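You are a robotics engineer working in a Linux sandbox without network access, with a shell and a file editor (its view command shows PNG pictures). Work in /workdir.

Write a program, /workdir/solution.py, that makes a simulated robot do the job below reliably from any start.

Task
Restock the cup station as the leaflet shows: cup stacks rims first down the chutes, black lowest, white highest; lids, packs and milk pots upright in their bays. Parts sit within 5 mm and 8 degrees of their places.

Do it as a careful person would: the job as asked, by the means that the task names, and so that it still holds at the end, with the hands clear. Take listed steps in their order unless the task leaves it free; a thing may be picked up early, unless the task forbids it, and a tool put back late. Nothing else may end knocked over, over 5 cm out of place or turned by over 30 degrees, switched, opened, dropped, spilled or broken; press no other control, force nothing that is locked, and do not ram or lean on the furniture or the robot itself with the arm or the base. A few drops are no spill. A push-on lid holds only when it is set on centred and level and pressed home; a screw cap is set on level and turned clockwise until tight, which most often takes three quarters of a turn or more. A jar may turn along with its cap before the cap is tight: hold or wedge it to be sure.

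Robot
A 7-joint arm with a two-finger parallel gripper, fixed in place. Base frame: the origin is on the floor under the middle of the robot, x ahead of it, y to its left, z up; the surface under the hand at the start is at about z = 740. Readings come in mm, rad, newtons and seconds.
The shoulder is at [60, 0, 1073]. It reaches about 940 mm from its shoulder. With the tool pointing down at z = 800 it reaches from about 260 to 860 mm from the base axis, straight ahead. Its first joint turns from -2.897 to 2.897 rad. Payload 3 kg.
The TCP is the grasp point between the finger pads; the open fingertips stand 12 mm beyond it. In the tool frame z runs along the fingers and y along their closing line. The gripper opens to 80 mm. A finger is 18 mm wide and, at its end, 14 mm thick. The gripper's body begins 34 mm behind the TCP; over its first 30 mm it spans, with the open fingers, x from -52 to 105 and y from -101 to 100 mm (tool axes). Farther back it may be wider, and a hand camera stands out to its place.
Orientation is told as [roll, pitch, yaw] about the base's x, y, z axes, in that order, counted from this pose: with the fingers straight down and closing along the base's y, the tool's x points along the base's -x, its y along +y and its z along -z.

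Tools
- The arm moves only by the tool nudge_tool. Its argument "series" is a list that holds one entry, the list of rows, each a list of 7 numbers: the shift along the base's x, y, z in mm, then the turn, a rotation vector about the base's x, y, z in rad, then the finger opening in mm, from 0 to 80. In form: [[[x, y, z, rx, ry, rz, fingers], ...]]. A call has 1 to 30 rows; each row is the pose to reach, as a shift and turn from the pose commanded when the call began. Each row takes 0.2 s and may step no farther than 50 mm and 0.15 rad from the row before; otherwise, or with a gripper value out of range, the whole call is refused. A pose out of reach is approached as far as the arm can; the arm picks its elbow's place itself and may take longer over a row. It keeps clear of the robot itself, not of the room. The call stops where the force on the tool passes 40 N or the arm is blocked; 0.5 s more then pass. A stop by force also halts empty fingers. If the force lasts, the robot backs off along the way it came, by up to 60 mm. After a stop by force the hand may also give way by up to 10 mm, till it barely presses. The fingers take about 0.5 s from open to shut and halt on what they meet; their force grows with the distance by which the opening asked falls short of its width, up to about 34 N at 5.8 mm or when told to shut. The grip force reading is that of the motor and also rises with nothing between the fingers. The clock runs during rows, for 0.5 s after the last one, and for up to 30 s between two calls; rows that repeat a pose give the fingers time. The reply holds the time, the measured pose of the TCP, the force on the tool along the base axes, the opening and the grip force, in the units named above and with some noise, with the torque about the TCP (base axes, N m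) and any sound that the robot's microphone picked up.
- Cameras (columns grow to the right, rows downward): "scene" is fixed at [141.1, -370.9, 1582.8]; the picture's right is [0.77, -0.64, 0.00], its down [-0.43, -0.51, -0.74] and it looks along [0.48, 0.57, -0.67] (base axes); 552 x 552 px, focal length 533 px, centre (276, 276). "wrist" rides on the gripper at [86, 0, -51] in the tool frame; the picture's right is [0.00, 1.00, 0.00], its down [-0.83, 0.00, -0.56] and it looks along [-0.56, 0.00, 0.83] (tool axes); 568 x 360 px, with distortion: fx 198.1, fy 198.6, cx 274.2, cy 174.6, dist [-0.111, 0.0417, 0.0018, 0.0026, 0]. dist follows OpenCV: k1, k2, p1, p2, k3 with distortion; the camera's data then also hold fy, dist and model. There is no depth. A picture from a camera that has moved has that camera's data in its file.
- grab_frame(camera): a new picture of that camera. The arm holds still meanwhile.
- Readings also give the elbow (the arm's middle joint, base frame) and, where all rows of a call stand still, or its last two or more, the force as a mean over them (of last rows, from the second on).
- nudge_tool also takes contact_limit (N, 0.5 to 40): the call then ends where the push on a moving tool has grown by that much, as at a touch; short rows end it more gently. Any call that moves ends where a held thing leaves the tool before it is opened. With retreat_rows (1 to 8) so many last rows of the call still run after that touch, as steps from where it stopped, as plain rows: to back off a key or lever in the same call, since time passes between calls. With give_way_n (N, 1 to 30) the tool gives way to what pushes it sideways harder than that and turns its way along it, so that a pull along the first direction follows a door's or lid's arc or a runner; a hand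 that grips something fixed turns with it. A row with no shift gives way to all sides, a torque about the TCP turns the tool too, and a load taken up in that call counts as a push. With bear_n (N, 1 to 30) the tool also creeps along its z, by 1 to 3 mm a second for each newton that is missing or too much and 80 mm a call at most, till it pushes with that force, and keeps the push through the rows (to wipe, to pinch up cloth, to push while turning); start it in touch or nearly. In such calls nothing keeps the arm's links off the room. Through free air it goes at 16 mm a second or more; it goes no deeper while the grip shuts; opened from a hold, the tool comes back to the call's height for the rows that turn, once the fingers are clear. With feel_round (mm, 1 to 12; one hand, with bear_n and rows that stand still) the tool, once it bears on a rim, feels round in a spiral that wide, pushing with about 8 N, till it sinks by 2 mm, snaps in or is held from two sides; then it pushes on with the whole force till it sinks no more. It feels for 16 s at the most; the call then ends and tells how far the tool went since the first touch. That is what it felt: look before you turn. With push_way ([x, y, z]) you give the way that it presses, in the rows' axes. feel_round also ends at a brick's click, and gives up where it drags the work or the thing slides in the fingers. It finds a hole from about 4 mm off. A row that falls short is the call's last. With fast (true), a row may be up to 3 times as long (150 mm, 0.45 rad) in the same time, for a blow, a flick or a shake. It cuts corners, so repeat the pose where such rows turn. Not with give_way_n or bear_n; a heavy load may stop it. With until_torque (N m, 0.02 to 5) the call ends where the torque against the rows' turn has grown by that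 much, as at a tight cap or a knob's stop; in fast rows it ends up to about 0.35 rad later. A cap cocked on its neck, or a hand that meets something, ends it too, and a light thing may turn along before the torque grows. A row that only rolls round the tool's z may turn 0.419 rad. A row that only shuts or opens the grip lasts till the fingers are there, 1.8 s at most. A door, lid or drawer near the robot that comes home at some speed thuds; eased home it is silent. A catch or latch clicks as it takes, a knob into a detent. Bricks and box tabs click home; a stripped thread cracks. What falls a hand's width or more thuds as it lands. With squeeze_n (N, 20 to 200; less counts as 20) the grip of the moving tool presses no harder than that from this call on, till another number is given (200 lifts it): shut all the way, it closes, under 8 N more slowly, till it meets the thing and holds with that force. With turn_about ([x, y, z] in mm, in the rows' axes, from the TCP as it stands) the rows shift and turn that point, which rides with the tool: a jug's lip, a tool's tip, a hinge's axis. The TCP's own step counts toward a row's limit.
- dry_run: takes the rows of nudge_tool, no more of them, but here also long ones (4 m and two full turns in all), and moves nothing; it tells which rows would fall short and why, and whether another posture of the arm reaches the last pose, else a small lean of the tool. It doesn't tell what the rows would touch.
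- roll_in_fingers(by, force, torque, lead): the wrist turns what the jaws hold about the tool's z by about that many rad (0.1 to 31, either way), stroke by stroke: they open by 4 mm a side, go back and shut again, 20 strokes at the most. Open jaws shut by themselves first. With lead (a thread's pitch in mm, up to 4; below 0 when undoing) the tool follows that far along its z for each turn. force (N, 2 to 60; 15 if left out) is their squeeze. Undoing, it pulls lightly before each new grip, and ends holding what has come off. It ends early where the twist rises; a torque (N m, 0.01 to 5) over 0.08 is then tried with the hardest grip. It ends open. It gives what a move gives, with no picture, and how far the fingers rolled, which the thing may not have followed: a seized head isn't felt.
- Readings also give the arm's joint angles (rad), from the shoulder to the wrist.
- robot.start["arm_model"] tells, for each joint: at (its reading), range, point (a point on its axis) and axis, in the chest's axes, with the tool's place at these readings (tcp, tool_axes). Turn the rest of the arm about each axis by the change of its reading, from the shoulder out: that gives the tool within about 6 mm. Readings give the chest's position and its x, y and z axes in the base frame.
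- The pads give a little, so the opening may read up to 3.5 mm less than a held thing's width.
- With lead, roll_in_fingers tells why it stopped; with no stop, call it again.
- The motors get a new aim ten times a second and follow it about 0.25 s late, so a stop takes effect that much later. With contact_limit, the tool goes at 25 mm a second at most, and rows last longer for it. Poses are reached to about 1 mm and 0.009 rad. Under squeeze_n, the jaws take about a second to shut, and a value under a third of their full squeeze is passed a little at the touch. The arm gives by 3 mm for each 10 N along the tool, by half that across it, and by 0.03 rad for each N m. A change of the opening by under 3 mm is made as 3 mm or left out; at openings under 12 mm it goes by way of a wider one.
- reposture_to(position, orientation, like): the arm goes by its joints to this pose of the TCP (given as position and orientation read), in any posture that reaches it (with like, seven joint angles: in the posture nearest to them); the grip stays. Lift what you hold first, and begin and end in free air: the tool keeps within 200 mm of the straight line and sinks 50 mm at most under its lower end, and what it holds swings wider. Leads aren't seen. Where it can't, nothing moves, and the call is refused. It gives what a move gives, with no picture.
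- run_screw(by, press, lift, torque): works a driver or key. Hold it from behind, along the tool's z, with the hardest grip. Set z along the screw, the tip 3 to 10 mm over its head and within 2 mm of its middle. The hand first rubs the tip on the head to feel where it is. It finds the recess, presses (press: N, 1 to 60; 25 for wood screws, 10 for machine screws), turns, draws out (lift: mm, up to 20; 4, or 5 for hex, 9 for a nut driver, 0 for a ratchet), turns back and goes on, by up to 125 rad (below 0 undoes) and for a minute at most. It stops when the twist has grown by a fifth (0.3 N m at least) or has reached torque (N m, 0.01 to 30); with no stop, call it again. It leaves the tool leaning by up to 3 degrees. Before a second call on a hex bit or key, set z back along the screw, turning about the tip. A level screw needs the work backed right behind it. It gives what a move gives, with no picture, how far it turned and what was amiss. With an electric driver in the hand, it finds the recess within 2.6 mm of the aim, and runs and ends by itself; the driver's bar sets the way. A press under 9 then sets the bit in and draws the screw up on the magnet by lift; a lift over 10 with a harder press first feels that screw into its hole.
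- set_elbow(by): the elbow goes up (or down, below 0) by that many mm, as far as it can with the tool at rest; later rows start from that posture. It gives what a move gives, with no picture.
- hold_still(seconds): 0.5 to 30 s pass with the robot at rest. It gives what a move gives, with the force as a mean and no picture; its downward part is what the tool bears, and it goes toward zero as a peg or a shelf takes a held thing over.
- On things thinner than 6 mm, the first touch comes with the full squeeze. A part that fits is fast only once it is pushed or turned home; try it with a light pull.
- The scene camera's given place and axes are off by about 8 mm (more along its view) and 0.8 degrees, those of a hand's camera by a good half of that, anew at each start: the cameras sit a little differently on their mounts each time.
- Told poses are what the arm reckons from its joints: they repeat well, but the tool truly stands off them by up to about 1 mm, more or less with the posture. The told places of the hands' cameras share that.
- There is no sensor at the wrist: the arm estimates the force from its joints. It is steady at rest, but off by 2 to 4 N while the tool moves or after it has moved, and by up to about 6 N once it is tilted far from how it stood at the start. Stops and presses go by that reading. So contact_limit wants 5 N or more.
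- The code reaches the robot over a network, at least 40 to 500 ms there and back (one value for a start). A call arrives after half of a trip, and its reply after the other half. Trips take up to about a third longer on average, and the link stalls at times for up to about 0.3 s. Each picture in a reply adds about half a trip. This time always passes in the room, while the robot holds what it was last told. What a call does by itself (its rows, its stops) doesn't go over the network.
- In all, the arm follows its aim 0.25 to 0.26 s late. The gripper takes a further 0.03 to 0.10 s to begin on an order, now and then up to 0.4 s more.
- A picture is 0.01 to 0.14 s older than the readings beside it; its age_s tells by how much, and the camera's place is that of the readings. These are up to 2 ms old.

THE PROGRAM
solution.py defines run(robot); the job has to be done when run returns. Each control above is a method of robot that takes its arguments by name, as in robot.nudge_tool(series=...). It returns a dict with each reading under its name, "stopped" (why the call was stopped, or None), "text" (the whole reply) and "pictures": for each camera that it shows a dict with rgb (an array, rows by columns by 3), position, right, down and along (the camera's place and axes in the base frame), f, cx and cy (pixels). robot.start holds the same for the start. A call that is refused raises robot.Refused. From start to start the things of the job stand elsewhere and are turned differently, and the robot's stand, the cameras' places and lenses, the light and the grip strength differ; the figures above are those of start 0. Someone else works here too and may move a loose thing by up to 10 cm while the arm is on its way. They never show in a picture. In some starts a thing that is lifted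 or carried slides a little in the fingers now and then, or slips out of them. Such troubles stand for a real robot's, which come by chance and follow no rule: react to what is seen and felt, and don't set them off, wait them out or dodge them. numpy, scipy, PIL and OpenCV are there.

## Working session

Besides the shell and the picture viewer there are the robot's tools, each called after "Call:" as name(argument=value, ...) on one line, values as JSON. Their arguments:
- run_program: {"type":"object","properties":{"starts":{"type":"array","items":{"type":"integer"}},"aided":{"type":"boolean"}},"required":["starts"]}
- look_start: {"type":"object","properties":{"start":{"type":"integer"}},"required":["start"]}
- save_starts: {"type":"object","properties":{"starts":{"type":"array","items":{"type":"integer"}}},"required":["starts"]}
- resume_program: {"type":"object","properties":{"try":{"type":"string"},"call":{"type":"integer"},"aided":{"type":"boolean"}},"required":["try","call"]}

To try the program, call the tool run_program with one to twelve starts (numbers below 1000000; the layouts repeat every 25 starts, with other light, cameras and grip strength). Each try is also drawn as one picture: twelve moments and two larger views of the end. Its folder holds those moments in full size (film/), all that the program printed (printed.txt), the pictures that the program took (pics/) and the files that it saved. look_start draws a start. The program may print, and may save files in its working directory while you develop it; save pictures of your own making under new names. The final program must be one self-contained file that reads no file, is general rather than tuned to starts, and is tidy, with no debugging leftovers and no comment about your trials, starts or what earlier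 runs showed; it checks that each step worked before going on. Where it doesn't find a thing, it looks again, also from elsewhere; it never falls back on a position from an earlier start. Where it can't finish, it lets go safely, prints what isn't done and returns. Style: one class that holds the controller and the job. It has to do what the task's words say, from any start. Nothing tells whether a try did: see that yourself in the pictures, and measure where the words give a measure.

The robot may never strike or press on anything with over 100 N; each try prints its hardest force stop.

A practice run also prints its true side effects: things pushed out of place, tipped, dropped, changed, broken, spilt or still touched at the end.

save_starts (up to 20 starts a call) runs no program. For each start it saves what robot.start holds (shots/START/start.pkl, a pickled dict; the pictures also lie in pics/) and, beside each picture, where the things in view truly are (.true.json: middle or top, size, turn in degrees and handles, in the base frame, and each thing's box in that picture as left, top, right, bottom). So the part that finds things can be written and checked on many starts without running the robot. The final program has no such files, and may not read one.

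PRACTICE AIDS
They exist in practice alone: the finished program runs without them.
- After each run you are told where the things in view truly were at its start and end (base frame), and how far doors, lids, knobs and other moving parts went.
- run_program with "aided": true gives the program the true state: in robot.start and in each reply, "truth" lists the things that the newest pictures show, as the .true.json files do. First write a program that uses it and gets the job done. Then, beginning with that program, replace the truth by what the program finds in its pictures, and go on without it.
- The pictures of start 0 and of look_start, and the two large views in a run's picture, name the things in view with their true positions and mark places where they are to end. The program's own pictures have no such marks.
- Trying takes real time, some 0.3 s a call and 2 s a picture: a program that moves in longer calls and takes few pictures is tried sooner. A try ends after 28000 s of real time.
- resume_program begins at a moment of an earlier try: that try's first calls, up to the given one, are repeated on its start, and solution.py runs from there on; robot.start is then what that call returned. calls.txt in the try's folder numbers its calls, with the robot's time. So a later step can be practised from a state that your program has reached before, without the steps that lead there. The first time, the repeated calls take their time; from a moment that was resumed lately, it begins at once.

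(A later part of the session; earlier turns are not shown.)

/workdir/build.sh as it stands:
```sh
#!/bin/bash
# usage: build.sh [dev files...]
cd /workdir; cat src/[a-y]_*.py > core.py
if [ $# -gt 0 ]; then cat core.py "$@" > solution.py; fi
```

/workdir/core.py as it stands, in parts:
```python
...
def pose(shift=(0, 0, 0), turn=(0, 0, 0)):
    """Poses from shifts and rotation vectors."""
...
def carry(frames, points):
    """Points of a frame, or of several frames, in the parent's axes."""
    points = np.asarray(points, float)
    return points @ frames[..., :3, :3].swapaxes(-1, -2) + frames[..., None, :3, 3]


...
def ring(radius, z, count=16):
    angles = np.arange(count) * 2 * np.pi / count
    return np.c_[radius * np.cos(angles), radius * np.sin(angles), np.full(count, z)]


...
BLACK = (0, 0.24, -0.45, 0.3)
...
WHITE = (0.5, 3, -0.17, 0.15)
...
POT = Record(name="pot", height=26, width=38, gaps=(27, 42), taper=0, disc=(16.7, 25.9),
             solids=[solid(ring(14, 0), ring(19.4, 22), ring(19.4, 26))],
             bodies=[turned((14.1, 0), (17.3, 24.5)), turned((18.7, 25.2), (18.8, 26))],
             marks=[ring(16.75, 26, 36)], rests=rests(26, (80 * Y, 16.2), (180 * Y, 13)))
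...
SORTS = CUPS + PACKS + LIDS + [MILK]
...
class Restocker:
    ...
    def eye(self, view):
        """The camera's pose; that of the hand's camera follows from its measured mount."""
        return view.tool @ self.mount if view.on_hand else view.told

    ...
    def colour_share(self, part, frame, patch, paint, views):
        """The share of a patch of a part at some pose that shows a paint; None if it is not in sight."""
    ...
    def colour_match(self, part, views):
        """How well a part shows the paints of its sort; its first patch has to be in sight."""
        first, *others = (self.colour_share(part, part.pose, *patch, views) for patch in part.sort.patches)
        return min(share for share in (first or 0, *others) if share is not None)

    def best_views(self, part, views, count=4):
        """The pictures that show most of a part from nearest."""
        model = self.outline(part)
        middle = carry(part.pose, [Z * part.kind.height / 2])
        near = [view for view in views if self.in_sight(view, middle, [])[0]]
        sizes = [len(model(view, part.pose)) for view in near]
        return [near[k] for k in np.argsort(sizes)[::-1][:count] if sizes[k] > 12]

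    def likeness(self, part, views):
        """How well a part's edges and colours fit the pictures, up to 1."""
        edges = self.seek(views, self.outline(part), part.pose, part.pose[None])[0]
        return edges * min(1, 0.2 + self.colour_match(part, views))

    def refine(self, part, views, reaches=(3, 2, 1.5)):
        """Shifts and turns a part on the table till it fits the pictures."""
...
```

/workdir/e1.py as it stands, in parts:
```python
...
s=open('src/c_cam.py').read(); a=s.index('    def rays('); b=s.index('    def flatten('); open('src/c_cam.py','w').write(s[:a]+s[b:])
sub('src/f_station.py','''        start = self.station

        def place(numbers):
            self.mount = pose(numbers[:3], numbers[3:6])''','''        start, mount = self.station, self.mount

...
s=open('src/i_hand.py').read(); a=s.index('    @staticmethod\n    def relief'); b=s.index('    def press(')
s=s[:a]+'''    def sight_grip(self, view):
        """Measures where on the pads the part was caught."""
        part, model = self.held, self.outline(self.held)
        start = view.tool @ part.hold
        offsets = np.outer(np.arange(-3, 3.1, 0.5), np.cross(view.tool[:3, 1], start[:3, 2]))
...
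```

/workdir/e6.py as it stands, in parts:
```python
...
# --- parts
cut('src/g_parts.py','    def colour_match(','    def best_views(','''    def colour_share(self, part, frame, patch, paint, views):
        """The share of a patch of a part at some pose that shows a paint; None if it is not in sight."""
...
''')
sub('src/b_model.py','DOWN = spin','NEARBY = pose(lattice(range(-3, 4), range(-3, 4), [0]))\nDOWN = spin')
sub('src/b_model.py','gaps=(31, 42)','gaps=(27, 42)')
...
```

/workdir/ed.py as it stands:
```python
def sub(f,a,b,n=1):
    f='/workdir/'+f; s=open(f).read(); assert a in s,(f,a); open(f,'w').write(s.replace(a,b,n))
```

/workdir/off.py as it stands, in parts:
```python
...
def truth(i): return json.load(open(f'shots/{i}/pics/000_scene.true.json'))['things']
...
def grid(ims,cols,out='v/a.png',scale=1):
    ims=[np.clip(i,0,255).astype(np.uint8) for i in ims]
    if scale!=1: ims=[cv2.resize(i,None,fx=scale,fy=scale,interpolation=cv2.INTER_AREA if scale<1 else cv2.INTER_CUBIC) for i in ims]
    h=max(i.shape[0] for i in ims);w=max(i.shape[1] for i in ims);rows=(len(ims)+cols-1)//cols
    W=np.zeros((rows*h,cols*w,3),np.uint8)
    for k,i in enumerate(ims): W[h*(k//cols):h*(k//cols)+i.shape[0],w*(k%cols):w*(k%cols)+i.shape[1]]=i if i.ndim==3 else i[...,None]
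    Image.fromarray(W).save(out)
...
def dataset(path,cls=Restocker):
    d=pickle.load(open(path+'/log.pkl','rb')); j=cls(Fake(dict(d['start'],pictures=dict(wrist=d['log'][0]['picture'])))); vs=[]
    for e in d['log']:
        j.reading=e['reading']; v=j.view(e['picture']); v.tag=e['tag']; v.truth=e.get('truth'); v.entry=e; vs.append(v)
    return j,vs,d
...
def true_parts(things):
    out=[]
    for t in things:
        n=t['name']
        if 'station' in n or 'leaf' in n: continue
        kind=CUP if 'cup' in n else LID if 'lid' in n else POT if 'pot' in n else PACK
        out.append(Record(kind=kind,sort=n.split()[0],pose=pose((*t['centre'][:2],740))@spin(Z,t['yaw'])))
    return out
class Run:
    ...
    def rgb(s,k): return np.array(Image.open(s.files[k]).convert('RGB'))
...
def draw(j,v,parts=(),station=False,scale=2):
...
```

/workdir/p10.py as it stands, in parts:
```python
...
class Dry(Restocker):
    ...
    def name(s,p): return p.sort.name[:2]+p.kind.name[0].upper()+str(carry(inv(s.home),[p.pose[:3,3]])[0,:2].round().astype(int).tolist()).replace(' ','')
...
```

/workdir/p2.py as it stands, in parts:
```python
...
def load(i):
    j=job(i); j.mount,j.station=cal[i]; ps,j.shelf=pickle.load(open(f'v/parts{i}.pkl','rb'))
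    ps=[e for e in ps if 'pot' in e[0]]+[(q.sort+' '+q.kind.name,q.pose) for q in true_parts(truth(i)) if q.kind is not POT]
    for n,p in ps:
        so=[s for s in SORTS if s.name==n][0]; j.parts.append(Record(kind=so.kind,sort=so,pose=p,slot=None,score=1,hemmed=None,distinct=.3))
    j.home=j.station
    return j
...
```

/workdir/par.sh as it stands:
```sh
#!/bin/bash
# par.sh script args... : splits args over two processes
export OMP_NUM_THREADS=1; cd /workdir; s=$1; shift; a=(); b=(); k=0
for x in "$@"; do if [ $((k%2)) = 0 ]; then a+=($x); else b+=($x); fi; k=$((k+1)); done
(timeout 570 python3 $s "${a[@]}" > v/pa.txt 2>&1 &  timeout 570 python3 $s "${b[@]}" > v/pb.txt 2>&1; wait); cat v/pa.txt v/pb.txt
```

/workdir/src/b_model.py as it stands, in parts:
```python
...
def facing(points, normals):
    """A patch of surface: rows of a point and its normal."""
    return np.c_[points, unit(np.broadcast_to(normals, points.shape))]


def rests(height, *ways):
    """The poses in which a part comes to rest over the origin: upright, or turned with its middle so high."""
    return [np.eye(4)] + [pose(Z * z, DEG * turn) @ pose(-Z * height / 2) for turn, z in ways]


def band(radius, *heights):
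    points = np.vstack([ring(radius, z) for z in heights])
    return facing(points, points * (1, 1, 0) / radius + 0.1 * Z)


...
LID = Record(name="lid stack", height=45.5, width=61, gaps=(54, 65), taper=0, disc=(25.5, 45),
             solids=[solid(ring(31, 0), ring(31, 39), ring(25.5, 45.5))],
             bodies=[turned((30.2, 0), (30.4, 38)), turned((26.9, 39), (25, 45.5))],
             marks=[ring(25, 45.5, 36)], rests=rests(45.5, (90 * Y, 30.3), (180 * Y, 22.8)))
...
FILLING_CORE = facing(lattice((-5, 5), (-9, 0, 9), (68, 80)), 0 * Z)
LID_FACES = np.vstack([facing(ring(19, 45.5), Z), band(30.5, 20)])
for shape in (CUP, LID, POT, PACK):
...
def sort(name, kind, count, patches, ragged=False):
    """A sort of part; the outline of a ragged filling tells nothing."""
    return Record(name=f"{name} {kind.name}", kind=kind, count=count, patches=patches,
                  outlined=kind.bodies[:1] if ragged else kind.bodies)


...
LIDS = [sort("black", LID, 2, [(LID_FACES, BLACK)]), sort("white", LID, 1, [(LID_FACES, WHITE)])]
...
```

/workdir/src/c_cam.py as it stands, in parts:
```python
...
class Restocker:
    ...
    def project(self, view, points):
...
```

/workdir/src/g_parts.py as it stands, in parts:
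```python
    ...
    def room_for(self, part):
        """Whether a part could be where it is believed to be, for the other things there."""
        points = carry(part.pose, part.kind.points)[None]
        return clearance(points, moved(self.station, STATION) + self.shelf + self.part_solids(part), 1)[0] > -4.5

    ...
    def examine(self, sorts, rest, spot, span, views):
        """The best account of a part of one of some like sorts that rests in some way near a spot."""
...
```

```bash
cd /workdir; cat src/i_hand.py src/j_job.py src/z_run.py
```

```text
    # ----- handling the parts -----

    def sight_grip(self, view):
        """Measures where on the pads the part was caught."""
        part, model = self.held, self.outline(self.held)
        start = view.tool @ part.hold
        offsets = np.outer(np.arange(-3, 3.1, 0.5), np.cross(view.tool[:3, 1], start[:3, 2]))
        found = self.seek([view], model, start, pose(offsets) @ start)[1]
        shift, quality = self.fit([view], model, lambda shift: pose(shift) @ found, (1, 1, 0.02), (3, 2, 1.5))
        part.pose = pose(shift) @ found if quality > 0.3 else start
        part.hold = part.grip = inv(view.tool) @ part.pose
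        return quality

    def sight_load(self, view):
        """Measures how far the held part has slid along its axis and swung round the pads."""
        part, model, pads = self.held, self.outline(self.held), view.tool @ PADS
        kept = view.tool @ part.grip
        if len(model(view, kept)) < 20:
            return 0

        def fitted(start, slack, reaches):
            def place(numbers):
                return pads @ pose(Y * numbers[0], Y * numbers[1]) @ inv(pads) @ start @ pose(Z * numbers[2])

            numbers, quality = self.fit([view], model, place, slack, reaches)
            return quality, place(numbers)

        quality, part.pose = fitted(kept, (0.3, 0.012, 0.25), (2, 1.5))
        slides = np.arange(-6, 0.3 * part.kind.height, 1.5)
        if part.kind.taper:
            slides = (part.gap - self.reading["grip_width"]) / part.kind.taper + np.arange(-4.5, 5, 1.5)
        least, sunk = quality + 0.12, kept @ pose(np.outer(-slides, Z))
        swings = np.arange(-24, 25).reshape(7, 7)
        for turns in swings if part.jolted else swings[3:4]:
            trials = ((pads @ spin(Y, turns) @ inv(pads))[:, None] @ sunk).reshape(-1, 4, 4)
            score, frame = fitted(self.seek([view], model, kept, trials)[1], (0.3, 0.02, 1), (3, 2, 1.5))
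            if score > max(least, quality):
                quality, part.pose = score, frame
                part.grip, part.gap = inv(view.tool) @ frame, self.reading["grip_width"]
        part.hold, part.jolted = inv(view.tool) @ part.pose, False
        return quality

    def press(self, goal, force=7):
        """Moves the tool to a pose unless it meets something; returns how far short it stays."""
        self.glide(goal, touch=force)
        return norm(difference(self.tool(), goal)[0])

    def withdraw(self):
        """Backs out to the safe height by the way that the hand came, letting go of all but a load."""
        if self.opening == 0 and not self.held:
            self.grip(min(80, self.reading["grip_width"] + PICK_GAP))
        while self.way_out:
            self.glide(self.way_out[0])
            del self.way_out[0]
            if self.reading["stopped"]:
                raise Setback("the hand was stopped on its way up")

    def reach(self, plan):
        """Brings the hand close over a loose part; returns the tool's pose for touching it."""
        part, views = plan.part, []
        grasp = inv(part.pose) @ plan.frame @ inv(plan.hold)
        self.grip(plan.opening)
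        self.travel(plan.joints)
        for _ in range(2):
            views.append(self.look())
            self.review(views[-1])
            self.refine(part, views)
            self.way_out = [plan.high]
            self.settle(pose(plan.back) @ part.pose @ grasp)
        self.way_out = [self.tool(), plan.high]
        return part.pose @ grasp

    def take(self, plan):
        """Picks a part off the table; the pads turn it square to them."""
        part, axis = plan.part, plan.hold[:3, 2]
        if self.press(self.reach(plan)) > 3:
            self.forget(part)
            raise Setback(f"the fingers met something on the way to the {part.sort.name}")
        part.gap = self.grip(0)
        if not part.kind.gaps[0] < part.gap < part.kind.gaps[1]:
            self.forget(part)
            raise Setback(f"the {part.sort.name} is not in the fingers")
        part.hold = PADS @ pose(turn=np.cross(axis, unit(axis * (1, 0, 1)))) @ inv(PADS) @ plan.hold
        part.tries, part.jolted, self.held = 0, part.pose[2, 2] < 0.9, part
        self.sight_grip(self.look())
        self.withdraw()
        self.sight_load(self.look())

    def drag(self, plan):
        """Draws a low part over the table with the shut fingers on its top."""
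        goal = self.reach(plan)
        self.forget(plan.part)
        if not 1 < self.press(pose(-8 * Z) @ goal) < 18:
            raise Setback(f"the fingers did not come down on the {plan.part.sort.name}")
        self.send(np.outer(np.r_[0, 0, 0, np.linspace(0, 1, 20)], (*plan.way, 0, 0, 0)),
                  bear_n=6, push_way=[0, 0, -1])
        self.way_out = [pose(plan.back) @ self.tool(), pose(plan.way) @ self.way_out[0], *self.way_out]

    def lower(self, plan, target, slack):
        """Brings the held part down as planned and lets go; target(view) tells the pose it is to get."""
        part, back = self.held, pose(plan.back)

        def aim():
            view = self.look()
            self.sight_load(view)
            if apart(part.hold, plan.hold) > 9:
                raise Setback(f"the {part.sort.name} has slid in the fingers")
            return target(view) @ inv(part.hold)

        def descend(goal, slack):
            if self.press(goal, min(7 + part.tries, 12)) > slack:
                part.tries += 1
                raise Setback(f"the {part.sort.name} met something on its way down")

        self.travel(plan.joints)
        tool = aim()
        self.way_out = [plan.high]
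        descend(back @ tool, 6)
        tool = aim()
        self.settle(back @ tool)
        self.way_out = [back @ tool, plan.high]
        descend(tool, slack)
        part.pose, self.held = self.tool() @ part.hold, None
        self.grip(plan.opening)

    def occupy(self, slot, part):
        part.slot, slot.part, part.pose = slot, part, self.station @ slot.seat
        self.parts = [other for other in self.parts if other is not part] + [part]

    def confirm(self, part):
        """Whether a part is seen in its place, from where the hand is or else from the front."""
        return self.seated(part, self.look()) or any(
            self.seated(part, view) for shot in STATION_SHOTS[:5] for view in self.look_at(*shot))

    def put(self, slot, plan):
        """Puts the held part in its place; each new try aims a little differently."""
        part = self.held
        goal = slot.seat @ PROBES[part.tries] @ inv(self.station @ slot.seat) @ plan.frame
        self.lower(plan, lambda view: self.sight_station(view) @ goal, 6)
        self.occupy(slot, part)
        self.withdraw()
        if not self.confirm(part):
            self.forget(part)
            raise Setback(f"the {part.sort.name} is not seen in its place")

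    def set_down(self):
        """Sets the held part on a free patch of the table, feeling for the table."""
        part, plan = self.held, self.plan_set_down(self.held)
        if not plan:
            raise Setback(f"there is no room to set the {part.sort.name} down")

        def target(view):
            self.review(view)
            return pose(-1.5 * Z) @ plan.frame

        self.lower(plan, target, 6 + SAG * part.kind.height)
        self.forget(part)

    def slide_station(self, goal):
        """Slides the station to a pose, holding it by the wall between two of its empty bays."""
        high = pose(150 * Z) @ DIVIDER
        joints, reached = self.postures((self.station @ high)[None])
        if not reached[0]:
            raise Setback("the station is out of reach")
        self.grip(16)
        self.travel(joints[0])
        self.way_out = [self.tool()]
        self.glide(self.station @ pose(40 * Z) @ DIVIDER)
        start = self.sight_station(self.look())
        self.settle(start @ pose(25 * Z) @ DIVIDER)
        if self.press(start @ DIVIDER) > 3 or self.grip(0) > 6:
            raise Setback("the fingers did not get hold of the station")
        short = self.press(goal @ DIVIDER, 38)
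        self.shift_station(self.tool() @ inv(DIVIDER))
        self.way_out, self.unsure = [self.station @ high], True
        if short > 15:
            raise Setback("the station does not slide all the way")

    # ----- the job -----

    def scan_table(self, turn=0):
        """Pictures of the whole table, from the robot's side or turned from that by some degrees."""
        views = []
        for spot in TABLE_SPOTS:
            x, y, _ = (carry(self.station, [spot])[0] - self.shoulder) @ self.station[:3, :3]
            views += self.look_at(spot, 350, np.arctan2(y, x) / DEG - 90 + turn, 10)
        return views

    def survey(self):
        """Finds the station, the shelf and the parts."""
        pictures, tried = self.robot.start["pictures"], []
        first = [self.view(pictures["wrist"]), self.view(pictures["scene"], on_hand=False)]
        for _, guess in self.guess_station(first):
            if len(tried) == 3 or any(apart(guess, other) < 50 for other in tried):
                continue
            tried.append(guess)
            self.station, self.shelf, mount = guess, moved(guess, [SHELF_ZONE]), self.mount
            close = [view for shot in STATION_SHOTS for view in self.look_at(*shot)]
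            wide = self.scan_table()
            if len(close) > 2:
                self.station = self.seek_station(close[0], 40, 7.5)[1]
                if self.calibrate(close + wide[2:6]) > 0.45:
                    self.home = self.station
                    self.find_shelf(close[5:6] + wide[:1] + wide[4:5] + wide[-2:])
                    return self.find_parts(close + wide)
            self.mount = mount
        raise Setback("the station is not found")

    def search(self, slot):
        """Looks for the parts that were lost from sight, round the places where they were."""
        views, places = [], []
        for part in list(self.lost):
            if all(norm((part.pose - place)[:2, 3]) > 100 for place in places):
                places.append(part.pose)
                x, y, _ = carry(inv(self.station), [part.pose[:3, 3]])[0]
                for side, tilt in ((0, -12), (70, -5), (-70, 20)):
                    for view in self.look_at((x, y, 30), 330, side, tilt):
                        views.append(view)
                        self.absent(view, part.pose)
        lost, self.lost = self.lost, []
        self.find_parts(views)
        for part, before in product(self.loose(), lost):
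            if part.sort is before.sort and norm((part.pose - before.pose)[:3, 3]) < 3:
                part.distinct = min(part.distinct, before.distinct)
        for part in lost:
            if self.missing(part.sort) and part.slot:
                self.occupy(part.slot, part)
            elif self.missing(part.sort) and part.sort is slot.sort and not slot.part:
                self.occupy(slot, part)
                if not self.confirm(part):
                    self.parts.pop()
                    slot.part = None

    def make_room(self, slot):
        """Frees a part that stands too close behind the station; tells whether it did anything.

        While the bays for the packs are empty, the station may be slid aside and back for that.
        """
        hemmed, movable = self.hemmed_in(), slot is self.steps[2][0]
        plan = self.plan_clearing(hemmed)
        if plan and plan.room < 4 and slot.sort.kind is CUP:
            plan = None
        if hemmed and movable and not plan:
            goal, blockers = self.plan_slide(hemmed[0])
            if goal is not None and not blockers and apart(goal, self.station) > 15:
                self.slide_station(goal)
                return True
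            plan = self.plan_clearing(blockers)
            hemmed[0].hemmed = bool(plan)
            if not plan:
                return True
        if plan:
            self.take(plan)
        elif movable and apart(self.home, self.station) > 15:
            self.slide_station(self.home)
        else:
            return False
        return True

    def fetch(self, slot):
        """Takes up a part for a place, or moves one that has to be moved first."""
        if not self.loose(slot.sort):
            self.setbacks = PATIENCE
            raise Setback(f"a {slot.sort.name} is not to be found")
        self.errand = self.plan_transfer(slot, self.loose(slot.sort))
        if self.errand:
            return self.take(self.errand.pick)
        parts = self.hindrances(slot)
        if plan := self.plan_clearing(parts):
            return self.take(plan)
        if plan := next(filter(None, map(self.plan_drag, parts)), None):
            return self.drag(plan)
        if plan := self.plan_clearing(parts, 12) or self.plan_clearing(parts, 22):
            return self.take(plan)
        self.setbacks += PATIENCE // 3
        for part in parts:
            self.forget(part)
        raise Setback(f"there is no way to bring a {slot.sort.name} to its place")

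    def deliver(self, slot):
        """Puts the held part in a place if it belongs there and can be got in; else sets it down."""
        part, plan = self.held, None
        if part.sort is slot.sort and part.tries < len(PROBES) and (self.errand or part.kind is not PACK):
            if self.errand and self.setbacks < 2 and apart(self.errand.release.hold, part.hold) < 6:
                plan = self.errand.release
            else:
                plan = self.plan_release(part, slot, part.hold)
        if plan:
            self.put(slot, plan)
        else:
            self.set_down()

    def advance(self, slot):
        """Does the next thing toward filling a place."""
        self.withdraw()
        if self.unsure:
            self.locate_station()
        elif self.lost:
            self.search(slot)
        elif self.held:
            self.deliver(slot)
        elif self.wanted() and self.scans < len(SCAN_TURNS):
            self.scans += 1
            self.find_parts(self.scan_table(SCAN_TURNS[self.scans - 1]))
        else:
            self.errand = None
            if not self.make_room(slot):
                self.fetch(slot)

    def fill(self, slot):
        """Fills a place, unless setbacks pile up."""
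        self.setbacks = 0
        for _ in range(4 * PATIENCE):
            if slot.part or self.setbacks > PATIENCE:
                break
            try:
                self.advance(slot)
            except Setback as setback:
                self.setbacks += 1
                self.report(setback)

    def free_hand(self):
        """Sets down what is still held, and takes the open hand clear of everything."""
        for _ in range(3):
            try:
                self.withdraw()
                if self.held:
                    self.set_down()
                    self.withdraw()
                return self.grip(80)
            except Setback as setback:
                self.report(setback)

    def inspect(self):
        """The places in which pictures from the front do not show their parts."""
        self.free_hand()
        views = [view for shot in STATION_SHOTS[2::-1] for view in self.look_at(*shot)]
        return [slot for slot in self.slots
                if not (slot.part and any(self.seated(slot.part, view) for view in views))]

    @staticmethod
    def report(text):
        print(text)

    def restock(self):
        """Does the job, goes once more over what an inspection finds amiss, and tells what is left."""
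        amiss = self.slots
        try:
            self.survey()
            for _ in range(2):
                for slot in amiss:
                    self.fill(slot)
                amiss = self.inspect()
                for slot in amiss:
                    if slot.part:
                        self.forget(slot.part)
                if not amiss:
                    return self.report("the station is restocked")
        except (Setback, self.robot.Refused) as setback:
            self.report(setback)
            self.free_hand()
        self.report("not done: " + ", ".join(slot.sort.name for slot in amiss))


def run(robot):
    Restocker(robot).restock()
```

```bash
cd /workdir; ./build.sh devbase.py; cat o12.py; cat off.py; cat s5.py; cat s3.py; ./par.sh o12.py $(seq 1 24)
```

```text
from off import *
cal=pickle.load(open('cal2.pkl','rb')); ims=[]; allp={}
class D(Restocker):
    def examine(s,*a):
        p=super().examine(*a); s.cands.append(p); return p
for i in map(int,sys.argv[1:]):
    j,vs,d=dataset(f'runs/009_start{i}',D); j.mount,j.station=cal[i]; t=time.time(); j.cands=[]
    sc=j.find_shelf([vs[k] for k in (1,7,11,13,14)]); t1=time.time(); sh=carry(inv(j.station),j.shelf[0].corners[[1,5]])
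    j.find_parts(vs); T=true_parts(truth(i)); E=[]
    for q in T:
        c=[p for p in j.parts if p.kind is q.kind and norm(p.pose[:2,3]-q.pose[:2,3])<8 and p.sort.name.split()[0]==q.sort]
        if not c: print('  MISS',q.sort,q.kind.name,carry(inv(j.station),[q.pose[:3,3]]),[(p.sort.name,round(p.score,2),norm(p.pose[:2,3]-q.pose[:2,3]).round()) for p in j.cands if norm(p.pose[:2,3]-q.pose[:2,3])<25]); continue
        e=err(q.pose,c[0].pose); E.append((norm(e[:2]),abs((e[5]+90)%180-90) if q.kind is PACK else 0))
    rej=[p for p in j.cands if not any(p is q for q in j.parts)]
    print(i,'shelf',round(sc,2),sh[:,:2].ravel().round(),len(j.parts),'min',{k.name[:3]:(round(float(min([p.score for p in j.parts if p.kind is k],default=0)),2),round(float(max([p.score for p in rej if p.kind is k],default=0)),2)) for k in (CUP,PACK,LID,POT)},'err',np.max(E,0),np.mean(E,0)[0].round(2),round(t1-t,1),round(time.time()-t1,1))
    pickle.dump(([(SORTS.index(p.sort) if 0 else p.sort.name,p.pose) for p in j.parts],j.shelf),open(f'v/parts{i}.pkl','wb'))
import pickle, json, glob, time, sys
from core import *
from PIL import Image
class Fake:
    def __init__(s,start): s.start=start
def job(i,cls=Restocker): return cls(Fake(pickle.load(open(f'shots/{i}/start.pkl','rb'))))
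def truth(i): return json.load(open(f'shots/{i}/pics/000_scene.true.json'))['things']
def stpose(things):
    st=[x for x in things if 'station' in x['name']][0]
    return pose((*st['centre'][:2],740))@spin(Z,st['yaw'])
def err(A,B):
    D=inv(A)@B; return np.r_[D[:3,3],Rotation.from_matrix(D[:3,:3]).as_rotvec()/DEG]
def grid(ims,cols,out='v/a.png',scale=1):
    ims=[np.clip(i,0,255).astype(np.uint8) for i in ims]
    if scale!=1: ims=[cv2.resize(i,None,fx=scale,fy=scale,interpolation=cv2.INTER_AREA if scale<1 else cv2.INTER_CUBIC) for i in ims]
    h=max(i.shape[0] for i in ims);w=max(i.shape[1] for i in ims);rows=(len(ims)+cols-1)//cols
    W=np.zeros((rows*h,cols*w,3),np.uint8)
    for k,i in enumerate(ims): W[h*(k//cols):h*(k//cols)+i.shape[0],w*(k%cols):w*(k%cols)+i.shape[1]]=i if i.ndim==3 else i[...,None]
    Image.fromarray(W).save(out)
np.set_printoptions(precision=2,suppress=True,linewidth=200)
def dataset(path,cls=Restocker):
    d=pickle.load(open(path+'/log.pkl','rb')); j=cls(Fake(dict(d['start'],pictures=dict(wrist=d['log'][0]['picture'])))); vs=[]
    for e in d['log']:
        j.reading=e['reading']; v=j.view(e['picture']); v.tag=e['tag']; v.truth=e.get('truth'); v.entry=e; vs.append(v)
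    return j,vs,d
def up(im): return np.ascontiguousarray(im[::-1,::-1])
def true_parts(things):
    out=[]
    for t in things:
        n=t['name']
        if 'station' in n or 'leaf' in n: continue
        kind=CUP if 'cup' in n else LID if 'lid' in n else POT if 'pot' in n else PACK
        out.append(Record(kind=kind,sort=n.split()[0],pose=pose((*t['centre'][:2],740))@spin(Z,t['yaw'])))
    return out
class Run:
    """a logged run: Run(path).at(k) -> (job in the state of picture k, view)"""
    def __init__(s,path,cls=Restocker):
        s.path='runs/'+path; s.d=pickle.load(open(s.path+'/log.pkl','rb')); s.log=s.d['log']; s.cls=cls
        s.files=sorted(glob.glob(s.path+'/pics/*_wrist.png'),key=lambda f:int(f.split('/')[-1].split('_')[0]))[-len(s.log):]
    def rigid(s):
        if not hasattr(s,'_r'):
            R=[]
            for e in s.log:
                rd=e['reading']; T=pose(rd['position'],Rotation.from_euler('xyz',rd['orientation']).as_rotvec())@DOWN; R.append((inv(T)@Restocker.told(e['picture']))[:3,:3])
            s._r=pose((86.2,0,-50.47),Rotation.from_matrix(np.array(R)).mean().as_rotvec())
        return s._r
    def rgb(s,k): return np.array(Image.open(s.files[k]).convert('RGB'))
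    def job(s,k):
        j=s.cls(Fake(dict(s.d['start'],pictures=dict(wrist=s.log[0]['picture'])))); e=s.log[k]; st=e['state']; j.reading=e['reading']; j.mount,j.station,j.shelf=st['mount'],st['station'],st['shelf']
        if np.abs(st['mount'][:3,3]).max()<30: j.mount=s.rigid()@st['mount']
        for n,p,sl,h in st['parts']:
            so=[x for x in SORTS if x.name==n][0]; q=Record(kind=so.kind,sort=so,pose=p,slot=j.slots[sl[0]] if sl else None,score=1,hold=h,grip=h,hemmed=None,distinct=.3,tries=0,jolted=False,gap=e['reading']['grip_width']); j.parts.append(q)
            if sl: j.slots[sl[0]].part=q
            if h is not None: j.held=q
        return j
    def view(s,j,k):
        r=j.reading; j.reading=s.log[k]['reading']; v=j.view(dict(s.log[k]['picture'],rgb=s.rgb(k))); j.reading=r; v.truth=s.log[k]['truth']; v.n=k; return v
    def at(s,k):
        j=s.job(k); return j,s.view(j,k)
def draw(j,v,parts=(),station=False,scale=2):
    im=cv2.resize(np.clip(v.rgb,0,255).astype(np.uint8),None,fx=scale,fy=scale,interpolation=cv2.INTER_CUBIC)
    sets=[(carry(p.pose,j.outline(p)(v,p.pose)[:,:3]),(255,0,0)) for p in parts]
    if station: sets.append((carry(j.station,j.station_edges(v,j.station)[:,:3]),(0,255,0)))
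    for pts,c in sets:
        for x,y in ((j.project(v,pts)+.5)*scale-.5).round().astype(int):
            if 0<=x<im.shape[1] and 0<=y<im.shape[0]: im[y,x]=c
    return im
from off import *
import collections
R=collections.defaultdict(list)
for n in sys.argv[1:]:
    r=Run(n); last={}
    for k,e in enumerate(r.log):
        st=[t for t in e['truth'] or [] if 'station' in t['name']]
        if not st: continue
        S=stpose(e['truth']); S2=e['state']['station']
        for name,p,sl,h in e['state']['parts']:
            if sl:
                so=[s for s in SORTS if s.name==name][0]; seat=sum(STEPS,[])[sl[0]][1]; c=carry(S2@seat,[Z*so.kind.height/2])[0]
                T=[t for t in e['truth'] if so.kind.name.split()[0] in t['name'] and norm(np.array(t['centre'])-c)<12]
                if T: last[sl[0]]=(carry(inv(S2@seat),[T[0]['centre']])[0]-Z*so.kind.height/2,T[0]['tilt'],err(S,S2)[[0,1,5]],np.array(st[0]['centre'])[2])
    for k,x in last.items(): R[k].append(x)
    print(n,list(last.values())[-1][2:] if last else '')
for k in sorted(R): print(k,' '.join(f"({x[0][0]:.1f},{x[0][1]:.1f},{x[0][2]:.1f})t{x[1]}" for x in R[k]))
from off import *
class D(Restocker):
    def examine(s,sorts,rest,spot,span,vs):
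        p=super().examine(sorts,rest,spot,span,vs); p.span=span; s.cands.append(p); return p
    def odd_spots(s,v):
        o=super().odd_spots(v); print('  odd',carry(inv(s.station),o)[:8,:2].round().tolist()); return o
def test(n,ks):
    r=Run(n,D); j=r.job(ks[0]); j.cands=[]; vs=[r.view(j,k) for k in ks]; old=list(j.parts); t=time.time()
    print(n,ks,[s.name for s in SORTS if j.missing(s)]); j.find_parts(vs)
    for p in sorted(j.cands,key=lambda p:-p.score)[:5]:
        c=carry(p.pose,[Z*p.kind.height/2])[0]; T=[t for v in vs for t in v.truth or [] if norm(np.array(t['centre'])-c)<30]
        print('  ','*' if any(p is q for q in j.parts) else ' ',p.sort.name,round(p.score,2),carry(inv(j.station),[c])[0].round(),'axes z',p.pose[2,:3].round(1),(np.array(T[0]['centre'])-c,T[0]['name'][:12],T[0]['tilt']) if T else None)
    print('  ',round(time.time()-t),'s')
    return [draw(j,v,[p for p in j.parts if not any(p is o for o in old)],scale=1) for v in vs[:3]]
if __name__=='__main__':
    ims=[]
    for a in sys.argv[1:]:
        n,ks=a.split(':'); ims+=test(n,eval(f'list({ks})' if 'range' in ks else f'[{ks}]'))
    grid(ims,3)
```

```bash
cd /workdir; cat v/pa.txt v/pb.txt; ls -la v/parts*.pkl | head -30; timeout 200 python3 -u o12.py 1
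```

```text
-rw-r--r-- 1 agent agent 11970 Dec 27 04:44 v/parts1.pkl
-rw-r--r-- 1 agent agent 11970 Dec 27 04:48 v/parts10.pkl
-rw-r--r-- 1 agent agent 11970 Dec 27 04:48 v/parts11.pkl
-rw-r--r-- 1 agent agent 11970 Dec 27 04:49 v/parts12.pkl
-rw-r--r-- 1 agent agent 11970 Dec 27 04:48 v/parts13.pkl
-rw-r--r-- 1 agent agent 11970 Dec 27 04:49 v/parts14.pkl
-rw-r--r-- 1 agent agent 11970 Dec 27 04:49 v/parts15.pkl
-rw-r--r-- 1 agent agent 11970 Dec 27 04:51 v/parts16.pkl
-rw-r--r-- 1 agent agent 11970 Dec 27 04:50 v/parts17.pkl
-rw-r--r-- 1 agent agent 11806 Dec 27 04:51 v/parts18.pkl
-rw-r--r-- 1 agent agent 11806 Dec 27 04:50 v/parts19.pkl
-rw-r--r-- 1 agent agent 11970 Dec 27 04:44 v/parts2.pkl
-rw-r--r-- 1 agent agent 11970 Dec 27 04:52 v/parts20.pkl
-rw-r--r-- 1 agent agent 11806 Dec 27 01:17 v/parts21.pkl
-rw-r--r-- 1 agent agent 11970 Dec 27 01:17 v/parts22.pkl
-rw-r--r-- 1 agent agent 11970 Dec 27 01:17 v/parts23.pkl
-rw-r--r-- 1 agent agent 11970 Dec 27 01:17 v/parts24.pkl
-rw-r--r-- 1 agent agent 11970 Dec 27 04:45 v/parts3.pkl
-rw-r--r-- 1 agent agent 11970 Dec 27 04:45 v/parts4.pkl
-rw-r--r-- 1 agent agent 11970 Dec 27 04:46 v/parts5.pkl
-rw-r--r-- 1 agent agent 11970 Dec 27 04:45 v/parts6.pkl
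-rw-r--r-- 1 agent agent 11970 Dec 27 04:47 v/parts7.pkl
-rw-r--r-- 1 agent agent 11970 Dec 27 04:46 v/parts8.pkl
-rw-r--r-- 1 agent agent 11970 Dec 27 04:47 v/parts9.pkl
1 shelf 0.74 [-211.  115.  241.  123.] 19 min {'cup': (0.5, 0.32), 'pac': (0.53, 0.1), 'lid': (0.45, 0.38), 'pot': (0.56, 0.17)} err [2.11 1.19] 0.99 0.3 27.5
```

```bash
cd /workdir; sed -i 's/python3 \$s/python3 -u $s/g' par.sh; ./par.sh o12.py 21 22 23 24; cat > o13.py <<'EOF'
from off import *
cal=pickle.load(open('cal2.pkl','rb'))
for i in range(1,25):
    P,_=pickle.load(open(f'v/parts{i}.pkl','rb')); T=true_parts(truth(i)); miss=[]; E=[]
    for q in T:
        c=[p for n,p in P if n==f'{q.sort} {q.kind.name}' and norm(p[:2,3]-q.pose[:2,3])<8 and p[2,2]>0.99]
        if not c: miss.append((q.sort,q.kind.name,[(n,p[2,2].round(2),norm(p[:2,3]-q.pose[:2,3]).round()) for n,p in P if norm(p[:2,3]-q.pose[:2,3])<60]))
    print(i,len(P),len(T),miss,[(n,p[2,2].round(2)) for n,p in P if p[2,2]<0.99])
EOF
python3 o13.py
```

```text
  MISS white cup stack [[-317.24 -229.7     0.  ]] [('white cup stack', np.float64(0.26), np.float64(2.0)), ('white cup stack', np.float64(0.27), np.float64(1.0)), ('sugar pack', np.float64(0.06), np.float64(6.0)), ('black lid stack', np.float64(0.07), np.float64(23.0)), ('black lid stack', np.float64(0.07), np.float64(22.0)), ('black lid stack', np.float64(0.06), np.float64(10.0)), ('milk pot', np.float64(0.05), np.float64(11.0)), ('milk pot', np.float64(0.06), np.float64(16.0)), ('milk pot', np.float64(0.05), np.float64(12.0))]
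21 shelf 0.74 [-226.  133.  226.  157.] 19 min {'cup': (0.47, 0.35), 'pac': (0.43, 0.43), 'lid': (0.57, 0.45), 'pot': (0.34, 0.34)} err [1.32 1.97] 0.7 0.3 192.7
23 shelf 0.87 [-205.  161.  247.  133.] 19 min {'cup': (0.41, 0.5), 'pac': (0.49, 0.49), 'lid': (0.5, 0.34), 'pot': (0.86, 0.0)} err [2.76 0.94] 0.92 0.2 107.2
22 shelf 0.81 [-226.  175.  226.  175.] 19 min {'cup': (0.52, 0.44), 'pac': (0.52, 0.25), 'lid': (0.46, 0.41), 'pot': (0.6, 0.2)} err [4.47 1.47] 1.03 0.3 28.9
  MISS black cup stack [[-273.79   16.89    0.  ]] [('black cup stack', np.float64(0.29), np.float64(20.0))]
  MISS black cup stack [[-285.03  276.87    0.  ]] []
24 shelf 0.78 [-229.  184.  222.  212.] 17 min {'cup': (0.54, 0.55), 'pac': (0.53, 0.12), 'lid': (0.55, 0.43), 'pot': (0.82, 0.26)} err [2.47 1.77] 1.08 0.1 52.3
1 19 15 [('black', 'lid stack', [('black lid stack', np.float64(-1.0), np.float64(2.0))])] [('black lid stack', np.float64(-1.0))]
2 19 15 [('black', 'lid stack', [('black lid stack', np.float64(-1.0), np.float64(5.0))])] [('black lid stack', np.float64(-1.0))]
3 19 15 [] []
4 19 15 [('white', 'cup stack', [])] []
5 19 15 [] []
6 19 15 [] []
7 19 15 [('black', 'lid stack', [('black lid stack', np.float64(-1.0), np.float64(0.0))])] [('black lid stack', np.float64(-1.0))]
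8 19 15 [] []
9 19 15 [] []
10 19 15 [] []
11 19 15 [] []
12 19 15 [('black', 'lid stack', [('black lid stack', np.float64(-1.0), np.float64(0.0))])] [('black lid stack', np.float64(-1.0))]
13 19 15 [] []
14 19 15 [('black', 'lid stack', [('black lid stack', np.float64(-1.0), np.float64(1.0)), ('black lid stack', np.float64(-1.0), np.float64(1.0))]), ('black', 'lid stack', [])] [('black lid stack', np.float64(-1.0)), ('black lid stack', np.float64(-1.0))]
15 19 15 [] []
16 19 15 [] []
17 19 15 [('brown', 'cup stack', []), ('black', 'lid stack', [('black lid stack', np.float64(-1.0), np.float64(1.0))])] [('black lid stack', np.float64(-1.0))]
18 18 15 [('sugar', 'pack', [])] []
19 18 15 [('coffee', 'pack', [])] []
20 19 15 [] []
21 19 15 [('white', 'cup stack', []), ('black', 'lid stack', [('black lid stack', np.float64(-1.0), np.float64(1.0))]), ('black', 'lid stack', [('black lid stack', np.float64(-1.0), np.float64(0.0))])] [('black lid stack', np.float64(-1.0)), ('black lid stack', np.float64(-1.0))]
22 19 15 [('black', 'lid stack', [('black lid stack', np.float64(-1.0), np.float64(4.0))])] [('black lid stack', np.float64(-1.0))]
23 19 15 [] []
24 17 15 [('black', 'cup stack', []), ('black', 'cup stack', [])] []
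```

```bash
cd /workdir; cat > o14.py <<'EOF'
from off import *
cal=pickle.load(open('cal2.pkl','rb')); ims=[]
for i in map(int,sys.argv[1:]):
    j,vs,d=dataset(f'runs/009_start{i}'); j.mount,j.station=cal[i]
    P,j.shelf=pickle.load(open(f'v/parts{i}.pkl','rb')); T=true_parts(truth(i))
    parts=[Record(sort=[s for s in SORTS if s.name==n][0],pose=p,slot=None) for n,p in P]
    for p in parts: p.kind=p.sort.kind
    j.parts=parts
    extra=[p for p in parts if p.kind is not POT and not any(q.kind is p.kind and norm(p.pose[:2,3]-q.pose[:2,3])<8 for q in T)]
    miss=[q for q in T if not any(q.kind is p.kind and norm(p.pose[:2,3]-q.pose[:2,3])<8 for p in parts)]
    print(i,len(vs),'extra',[(p.sort.name,carry(inv(j.station),[p.pose[:3,3]])[0].round()) for p in extra],'miss',[(q.sort,q.kind.name,carry(inv(j.station),[q.pose[:3,3]])[0].round()) for q in miss])
    for q in miss:
        q.sort=[s for s in SORTS if s.name==f'{q.sort} {q.kind.name}'][0]; q.slot=None
    for q in miss+extra:
        bv=j.best_views(q,vs)
        print('   ',q.sort.name,[(vs.index(v) if 0 else [k for k,w in enumerate(vs) if w is v][0]) for v in bv], j.likeness(q,bv) if bv else None, j.colour_match(q,bv))
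        for v in bv[:2]:
            im=draw(j,v,[q]); c=(j.project(v,carry(q.pose,[Z*q.kind.height/2]))[0]*2).astype(int); c=np.clip(c,110,np.array(im.shape[1::-1])-110)
            ims.append(im[c[1]-110:c[1]+110,c[0]-110:c[0]+110])
grid(ims,6)
EOF
python3 o14.py 4 14 17 18 19 21 24
```

```text
4 15 extra [('white cup stack', array([401., -95.,   0.]))] miss [('white', 'cup stack', array([-373., -126.,    0.]))]
    white cup stack [8, 9, 10, 6] 0.4629490765273349 0.7023809523809523
    white cup stack [13, 12, 3, 2] 0.42268452912018667 0.7083333333333334
14 15 extra [] miss [('black', 'lid stack', array([ 322., -184.,    0.]))]
    black lid stack [12, 2, 13, 3] 0.23433163226019021 0.15853658536585366
17 15 extra [] miss [('brown', 'cup stack', array([-344.,  141.,    0.]))]
    brown cup stack [7, 8, 11, 9] 0.4882944692599854 0.6790123456790124
18 15 extra [] miss [('sugar', 'pack', array([381., 266.,   0.]))]
    sugar pack [14, 11, 13, 12] 0.7169776141532889 0.7647058823529411
19 15 extra [] miss [('coffee', 'pack', array([256.,  51.,   0.]))]
    coffee pack [13, 14, 12] 0.8285726678744444 0.9166666666666666
21 15 extra [] miss [('white', 'cup stack', array([-317., -230.,    0.]))]
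    white cup stack [8, 9, 5, 10] 0.2691974265964537 0.7738095238095238
24 15 extra [] miss [('black', 'cup stack', array([-274.,   17.,    0.])), ('black', 'cup stack', array([-285.,  277.,    0.]))]
    black cup stack [10, 0, 1] 0.660838533068301 0.6818181818181818
    black cup stack [11, 10, 0] 0.2737581261781619 0.5142857142857142
```

View /workdir/v/a.png

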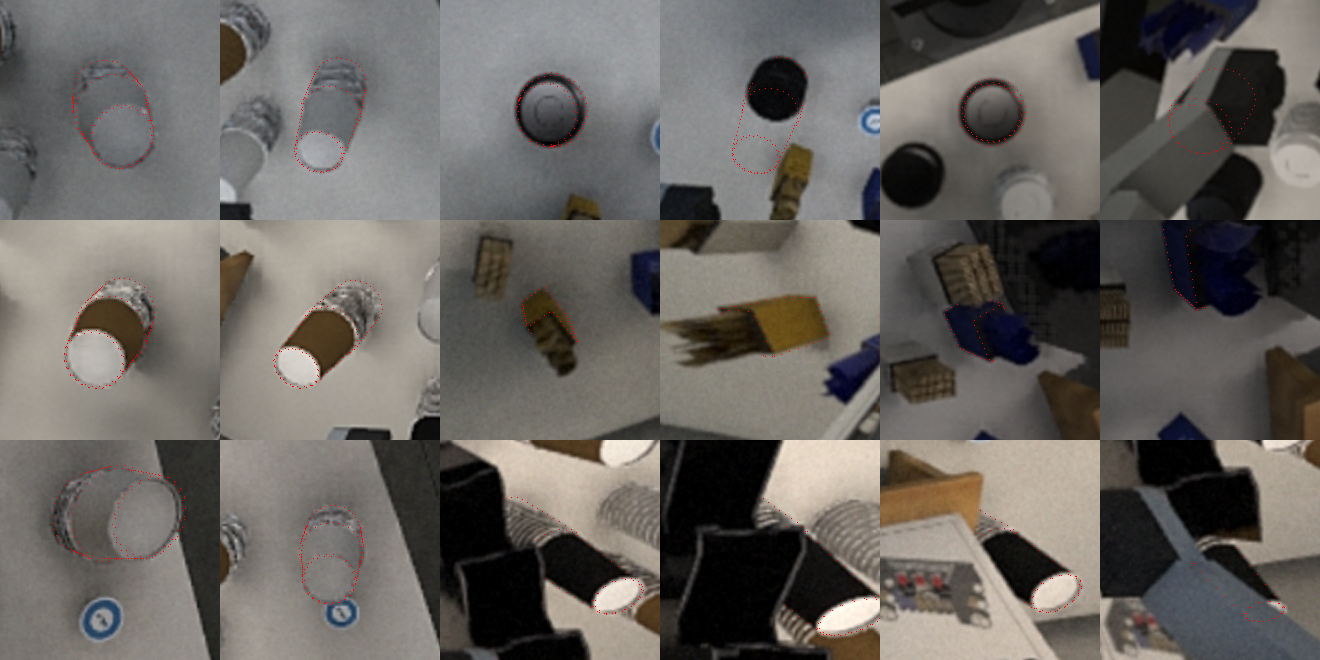

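```bash
cd /workdir; cat ed.py; python3 - <<'EOF'
from ed import sub
sub('src/g_parts.py','''        points = carry(part.pose, part.kind.points)[None]
''','''        points = carry(part.pose, np.vstack([part.kind.points, part.kind.height / 2 * Z]))[None]
''')
sub('src/b_model.py','''LID_FACES = np.vstack([facing(ring(19, 45.5), Z), band(30.5, 20)])''','''LID_FACES = np.vstack([facing(ring(28, 40), Z), facing(ring(27, 0), -Z), band(30.5, 20)])''')
EOF
./build.sh devbase.py; cat > o15.py <<'EOF'
from off import *
cal=pickle.load(open('cal2.pkl','rb'))
for i in map(int,sys.argv[1:]):
    j,vs,d=dataset(f'runs/009_start{i}'); j.mount,j.station=cal[i]
    P,j.shelf=pickle.load(open(f'v/parts{i}.pkl','rb')); out=[]
    for q in true_parts(truth(i)):
        if q.kind is LID:
            spot=q.pose[:3,3]
            a=[j.examine(LIDS,rest,spot,span,vs) for rest,span in ((np.eye(4),0),(np.eye(4),21),(LID.rests[2],21))]
            out.append(q.sort[0]+' '+'/'.join(f'{p.sort.name[0]}{p.score:.2f}' for p in a)+f' c{j.colour_match(a[0],j.best_views(a[0],vs)):.2f}')
    print(i,' | '.join(out))
EOF
./par.sh o15.py $(seq 1 24)
```

```text
def sub(f,a,b,n=1):
    f='/workdir/'+f; s=open(f).read(); assert a in s,(f,a); open(f,'w').write(s.replace(a,b,n))
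1 b b0.51/w0.44/b0.54 c0.43 | w w0.60/w0.60/w0.58 c0.90 | b w0.43/w0.43/w0.45 c0.44
3 b w0.49/w0.49/b0.52 c0.40 | w w0.66/w0.66/w0.52 c1.00 | b b0.49/b0.49/b0.54 c0.49
5 b b0.47/b0.48/b0.57 c0.41 | w w0.60/w0.60/w0.60 c1.00 | b b0.37/b0.40/w0.38 c0.40
7 b b0.42/b0.42/b0.48 c0.47 | w w0.70/w0.70/w0.55 c1.00 | b b0.37/b0.38/w0.34 c0.36
9 b b0.47/b0.47/b0.46 c0.48 | w w0.64/w0.64/w0.57 c1.00 | b b0.45/b0.45/b0.43 c0.47
11 b b0.52/b0.52/b0.54 c0.51 | w w0.57/w0.56/w0.48 c0.95 | b w0.44/w0.44/b0.37 c0.42
13 b b0.42/w0.47/w0.53 c0.33 | w w0.55/w0.55/w0.49 c0.86 | b b0.53/b0.52/b0.52 c0.44
15 b b0.37/b0.36/b0.42 c0.40 | w w0.66/w0.66/w0.49 c0.94 | b w0.44/b0.40/w0.47 c0.42
17 b w0.45/b0.37/b0.49 c0.47 | w w0.54/w0.56/w0.53 c1.00 | b w0.47/w0.47/w0.49 c0.48
19 b b0.56/b0.56/b0.71 c0.57 | w w0.59/w0.63/w0.43 c1.00 | b b0.50/b0.50/b0.41 c0.52
21 b w0.35/b0.38/b0.43 c0.27 | w w0.59/w0.59/w0.56 c1.00 | b b0.39/b0.40/b0.38 c0.39
23 b b0.53/b0.52/b0.45 c0.52 | w w0.63/w0.63/w0.58 c0.94 | b b0.47/b0.47/b0.53 c0.43
2 b b0.39/b0.39/b0.48 c0.43 | w w0.51/w0.51/w0.46 c0.91 | b b0.48/b0.47/b0.56 c0.42
4 b b0.46/b0.46/b0.50 c0.40 | w w0.59/w0.59/w0.39 c1.00 | b b0.44/b0.44/b0.37 c0.45
6 b b0.47/b0.47/b0.50 c0.41 | w w0.52/w0.52/w0.42 c0.86 | b b0.45/b0.52/b0.55 c0.55
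8 b b0.48/b0.48/b0.53 c0.43 | w w0.60/w0.63/w0.52 c1.00 | b w0.43/b0.48/b0.49 c0.39
10 b b0.55/b0.55/b0.49 c0.51 | w w0.49/w0.47/w0.41 c0.97 | b b0.53/b0.53/b0.61 c0.53
12 b w0.43/b0.40/b0.42 c0.40 | w w0.65/w0.65/w0.51 c0.98 | b b0.38/b0.38/b0.49 c0.34
14 b w0.47/w0.46/w0.47 c0.42 | w w0.68/w0.68/w0.57 c1.00 | b w0.34/w0.34/w0.33 c0.39
16 b w0.42/w0.42/w0.43 c0.37 | w w0.48/w0.48/w0.42 c0.89 | b b0.50/b0.50/b0.53 c0.43
18 b b0.50/b0.50/b0.51 c0.44 | w w0.62/w0.62/w0.46 c0.97 | b b0.51/b0.43/b0.42 c0.44
20 b b0.41/b0.50/b0.49 c0.40 | w w0.56/w0.56/w0.47 c1.00 | b w0.39/b0.43/b0.41 c0.35
22 b b0.47/b0.48/b0.44 c0.47 | w w0.61/w0.61/w0.50 c1.00 | b b0.35/b0.35/w0.38 c0.38
24 b b0.38/w0.37/b0.69 c0.36 | w w0.62/w0.61/w0.52 c1.00 | b b0.50/b0.50/b0.67 c0.47
```

```bash
cd /workdir; cat > o16.py <<'EOF'
from off import *
import collections
cal=pickle.load(open('cal2.pkl','rb')); R=collections.defaultdict(list); ims=[]
PA={'top10':facing(ring(10,45.5),Z),'top19':facing(ring(19,45.5),Z),'top23':facing(ring(23,45.5),Z),'r26':facing(ring(26.3,42),Z),'r28':facing(ring(28,40),Z),'r29':facing(ring(29.3,38),Z),'b30':band(30.5,30),'b20':band(30.5,20),'b10':band(30.5,10)}
for i in range(1,25):
    j,vs,d=dataset(f'runs/009_start{i}'); j.mount,j.station=cal[i]
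    P,j.shelf=pickle.load(open(f'v/parts{i}.pkl','rb'))
    j.parts=[]
    for q in true_parts(truth(i)):
        q.sort=[s for s in SORTS if s.name==f'{q.sort} {q.kind.name}'][0]; q.slot=None; j.parts.append(q)
    for q in j.parts:
        if q.kind is LID:
            bv=j.best_views(q,vs); j.refine(q,bv)
            for n,pa in PA.items():
                R[q.sort.name,n].append([j.colour_share(q,q.pose,pa,pt,bv) for pt in (BLACK,(0,0.45,-.45,.3),WHITE)])
            if i in (1,3,14,21) and q.sort is LIDS[0]:
                for v in bv[:4]:
                    c=j.project(v,carry(q.pose,[Z*23]))[0].astype(int); c=np.clip(c,36,np.array(v.rgb.shape[1::-1])-36); ims.append(v.rgb[c[1]-36:c[1]+36,c[0]-36:c[0]+36])
for k,v in R.items():
    v=np.array(v,float); print(k,np.isnan(v[:,0]).sum(),'mean',np.nanmean(v,0),'p5',np.nanpercentile(v,5,axis=0),'p95',np.nanpercentile(v,95,axis=0))
grid(ims,8,scale=2)
EOF
python3 o16.py
```

```text
('black lid stack', 'top10') 0 mean [0.69 0.84 0.14] p5 [0.32 0.64 0.  ] p95 [1.   1.   0.34]
('black lid stack', 'top19') 0 mean [0.61 0.81 0.17] p5 [0.32 0.61 0.  ] p95 [0.9  1.   0.36]
('black lid stack', 'top23') 0 mean [0.49 0.69 0.28] p5 [0.32 0.51 0.12] p95 [0.69 0.86 0.45]
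('black lid stack', 'r26') 0 mean [0.42 0.66 0.3 ] p5 [0.32 0.53 0.16] p95 [0.56 0.79 0.45]
('black lid stack', 'r28') 0 mean [0.32 0.57 0.38] p5 [0.23 0.47 0.21] p95 [0.43 0.72 0.5 ]
('black lid stack', 'r29') 0 mean [0.29 0.5  0.45] p5 [0.18 0.38 0.28] p95 [0.41 0.64 0.6 ]
('black lid stack', 'b30') 0 mean [0.63 0.81 0.16] p5 [0.45 0.67 0.08] p95 [0.8  0.92 0.29]
('black lid stack', 'b20') 0 mean [0.62 0.81 0.15] p5 [0.47 0.68 0.06] p95 [0.79 0.92 0.26]
('black lid stack', 'b10') 0 mean [0.49 0.79 0.18] p5 [0.23 0.66 0.08] p95 [0.69 0.92 0.3 ]
('white lid stack', 'top10') 0 mean [0.02 0.02 0.97] p5 [0.   0.   0.85] p95 [0.15 0.15 1.  ]
('white lid stack', 'top19') 0 mean [0.02 0.02 0.97] p5 [0.   0.   0.88] p95 [0.11 0.12 1.  ]
('white lid stack', 'top23') 0 mean [0.02 0.02 0.97] p5 [0.   0.   0.89] p95 [0.09 0.11 1.  ]
('white lid stack', 'r26') 0 mean [0.01 0.02 0.97] p5 [0.   0.   0.89] p95 [0.08 0.11 1.  ]
('white lid stack', 'r28') 0 mean [0.01 0.02 0.97] p5 [0.   0.   0.89] p95 [0.09 0.09 1.  ]
('white lid stack', 'r29') 0 mean [0.02 0.02 0.97] p5 [0.   0.   0.89] p95 [0.09 0.11 1.  ]
('white lid stack', 'b30') 0 mean [0.02 0.02 0.96] p5 [0.   0.   0.84] p95 [0.11 0.14 1.  ]
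('white lid stack', 'b20') 0 mean [0.02 0.03 0.95] p5 [0.   0.   0.81] p95 [0.14 0.15 1.  ]
('white lid stack', 'b10') 0 mean [0.03 0.04 0.94] p5 [0.  0.  0.8] p95 [0.12 0.16 1.  ]
```

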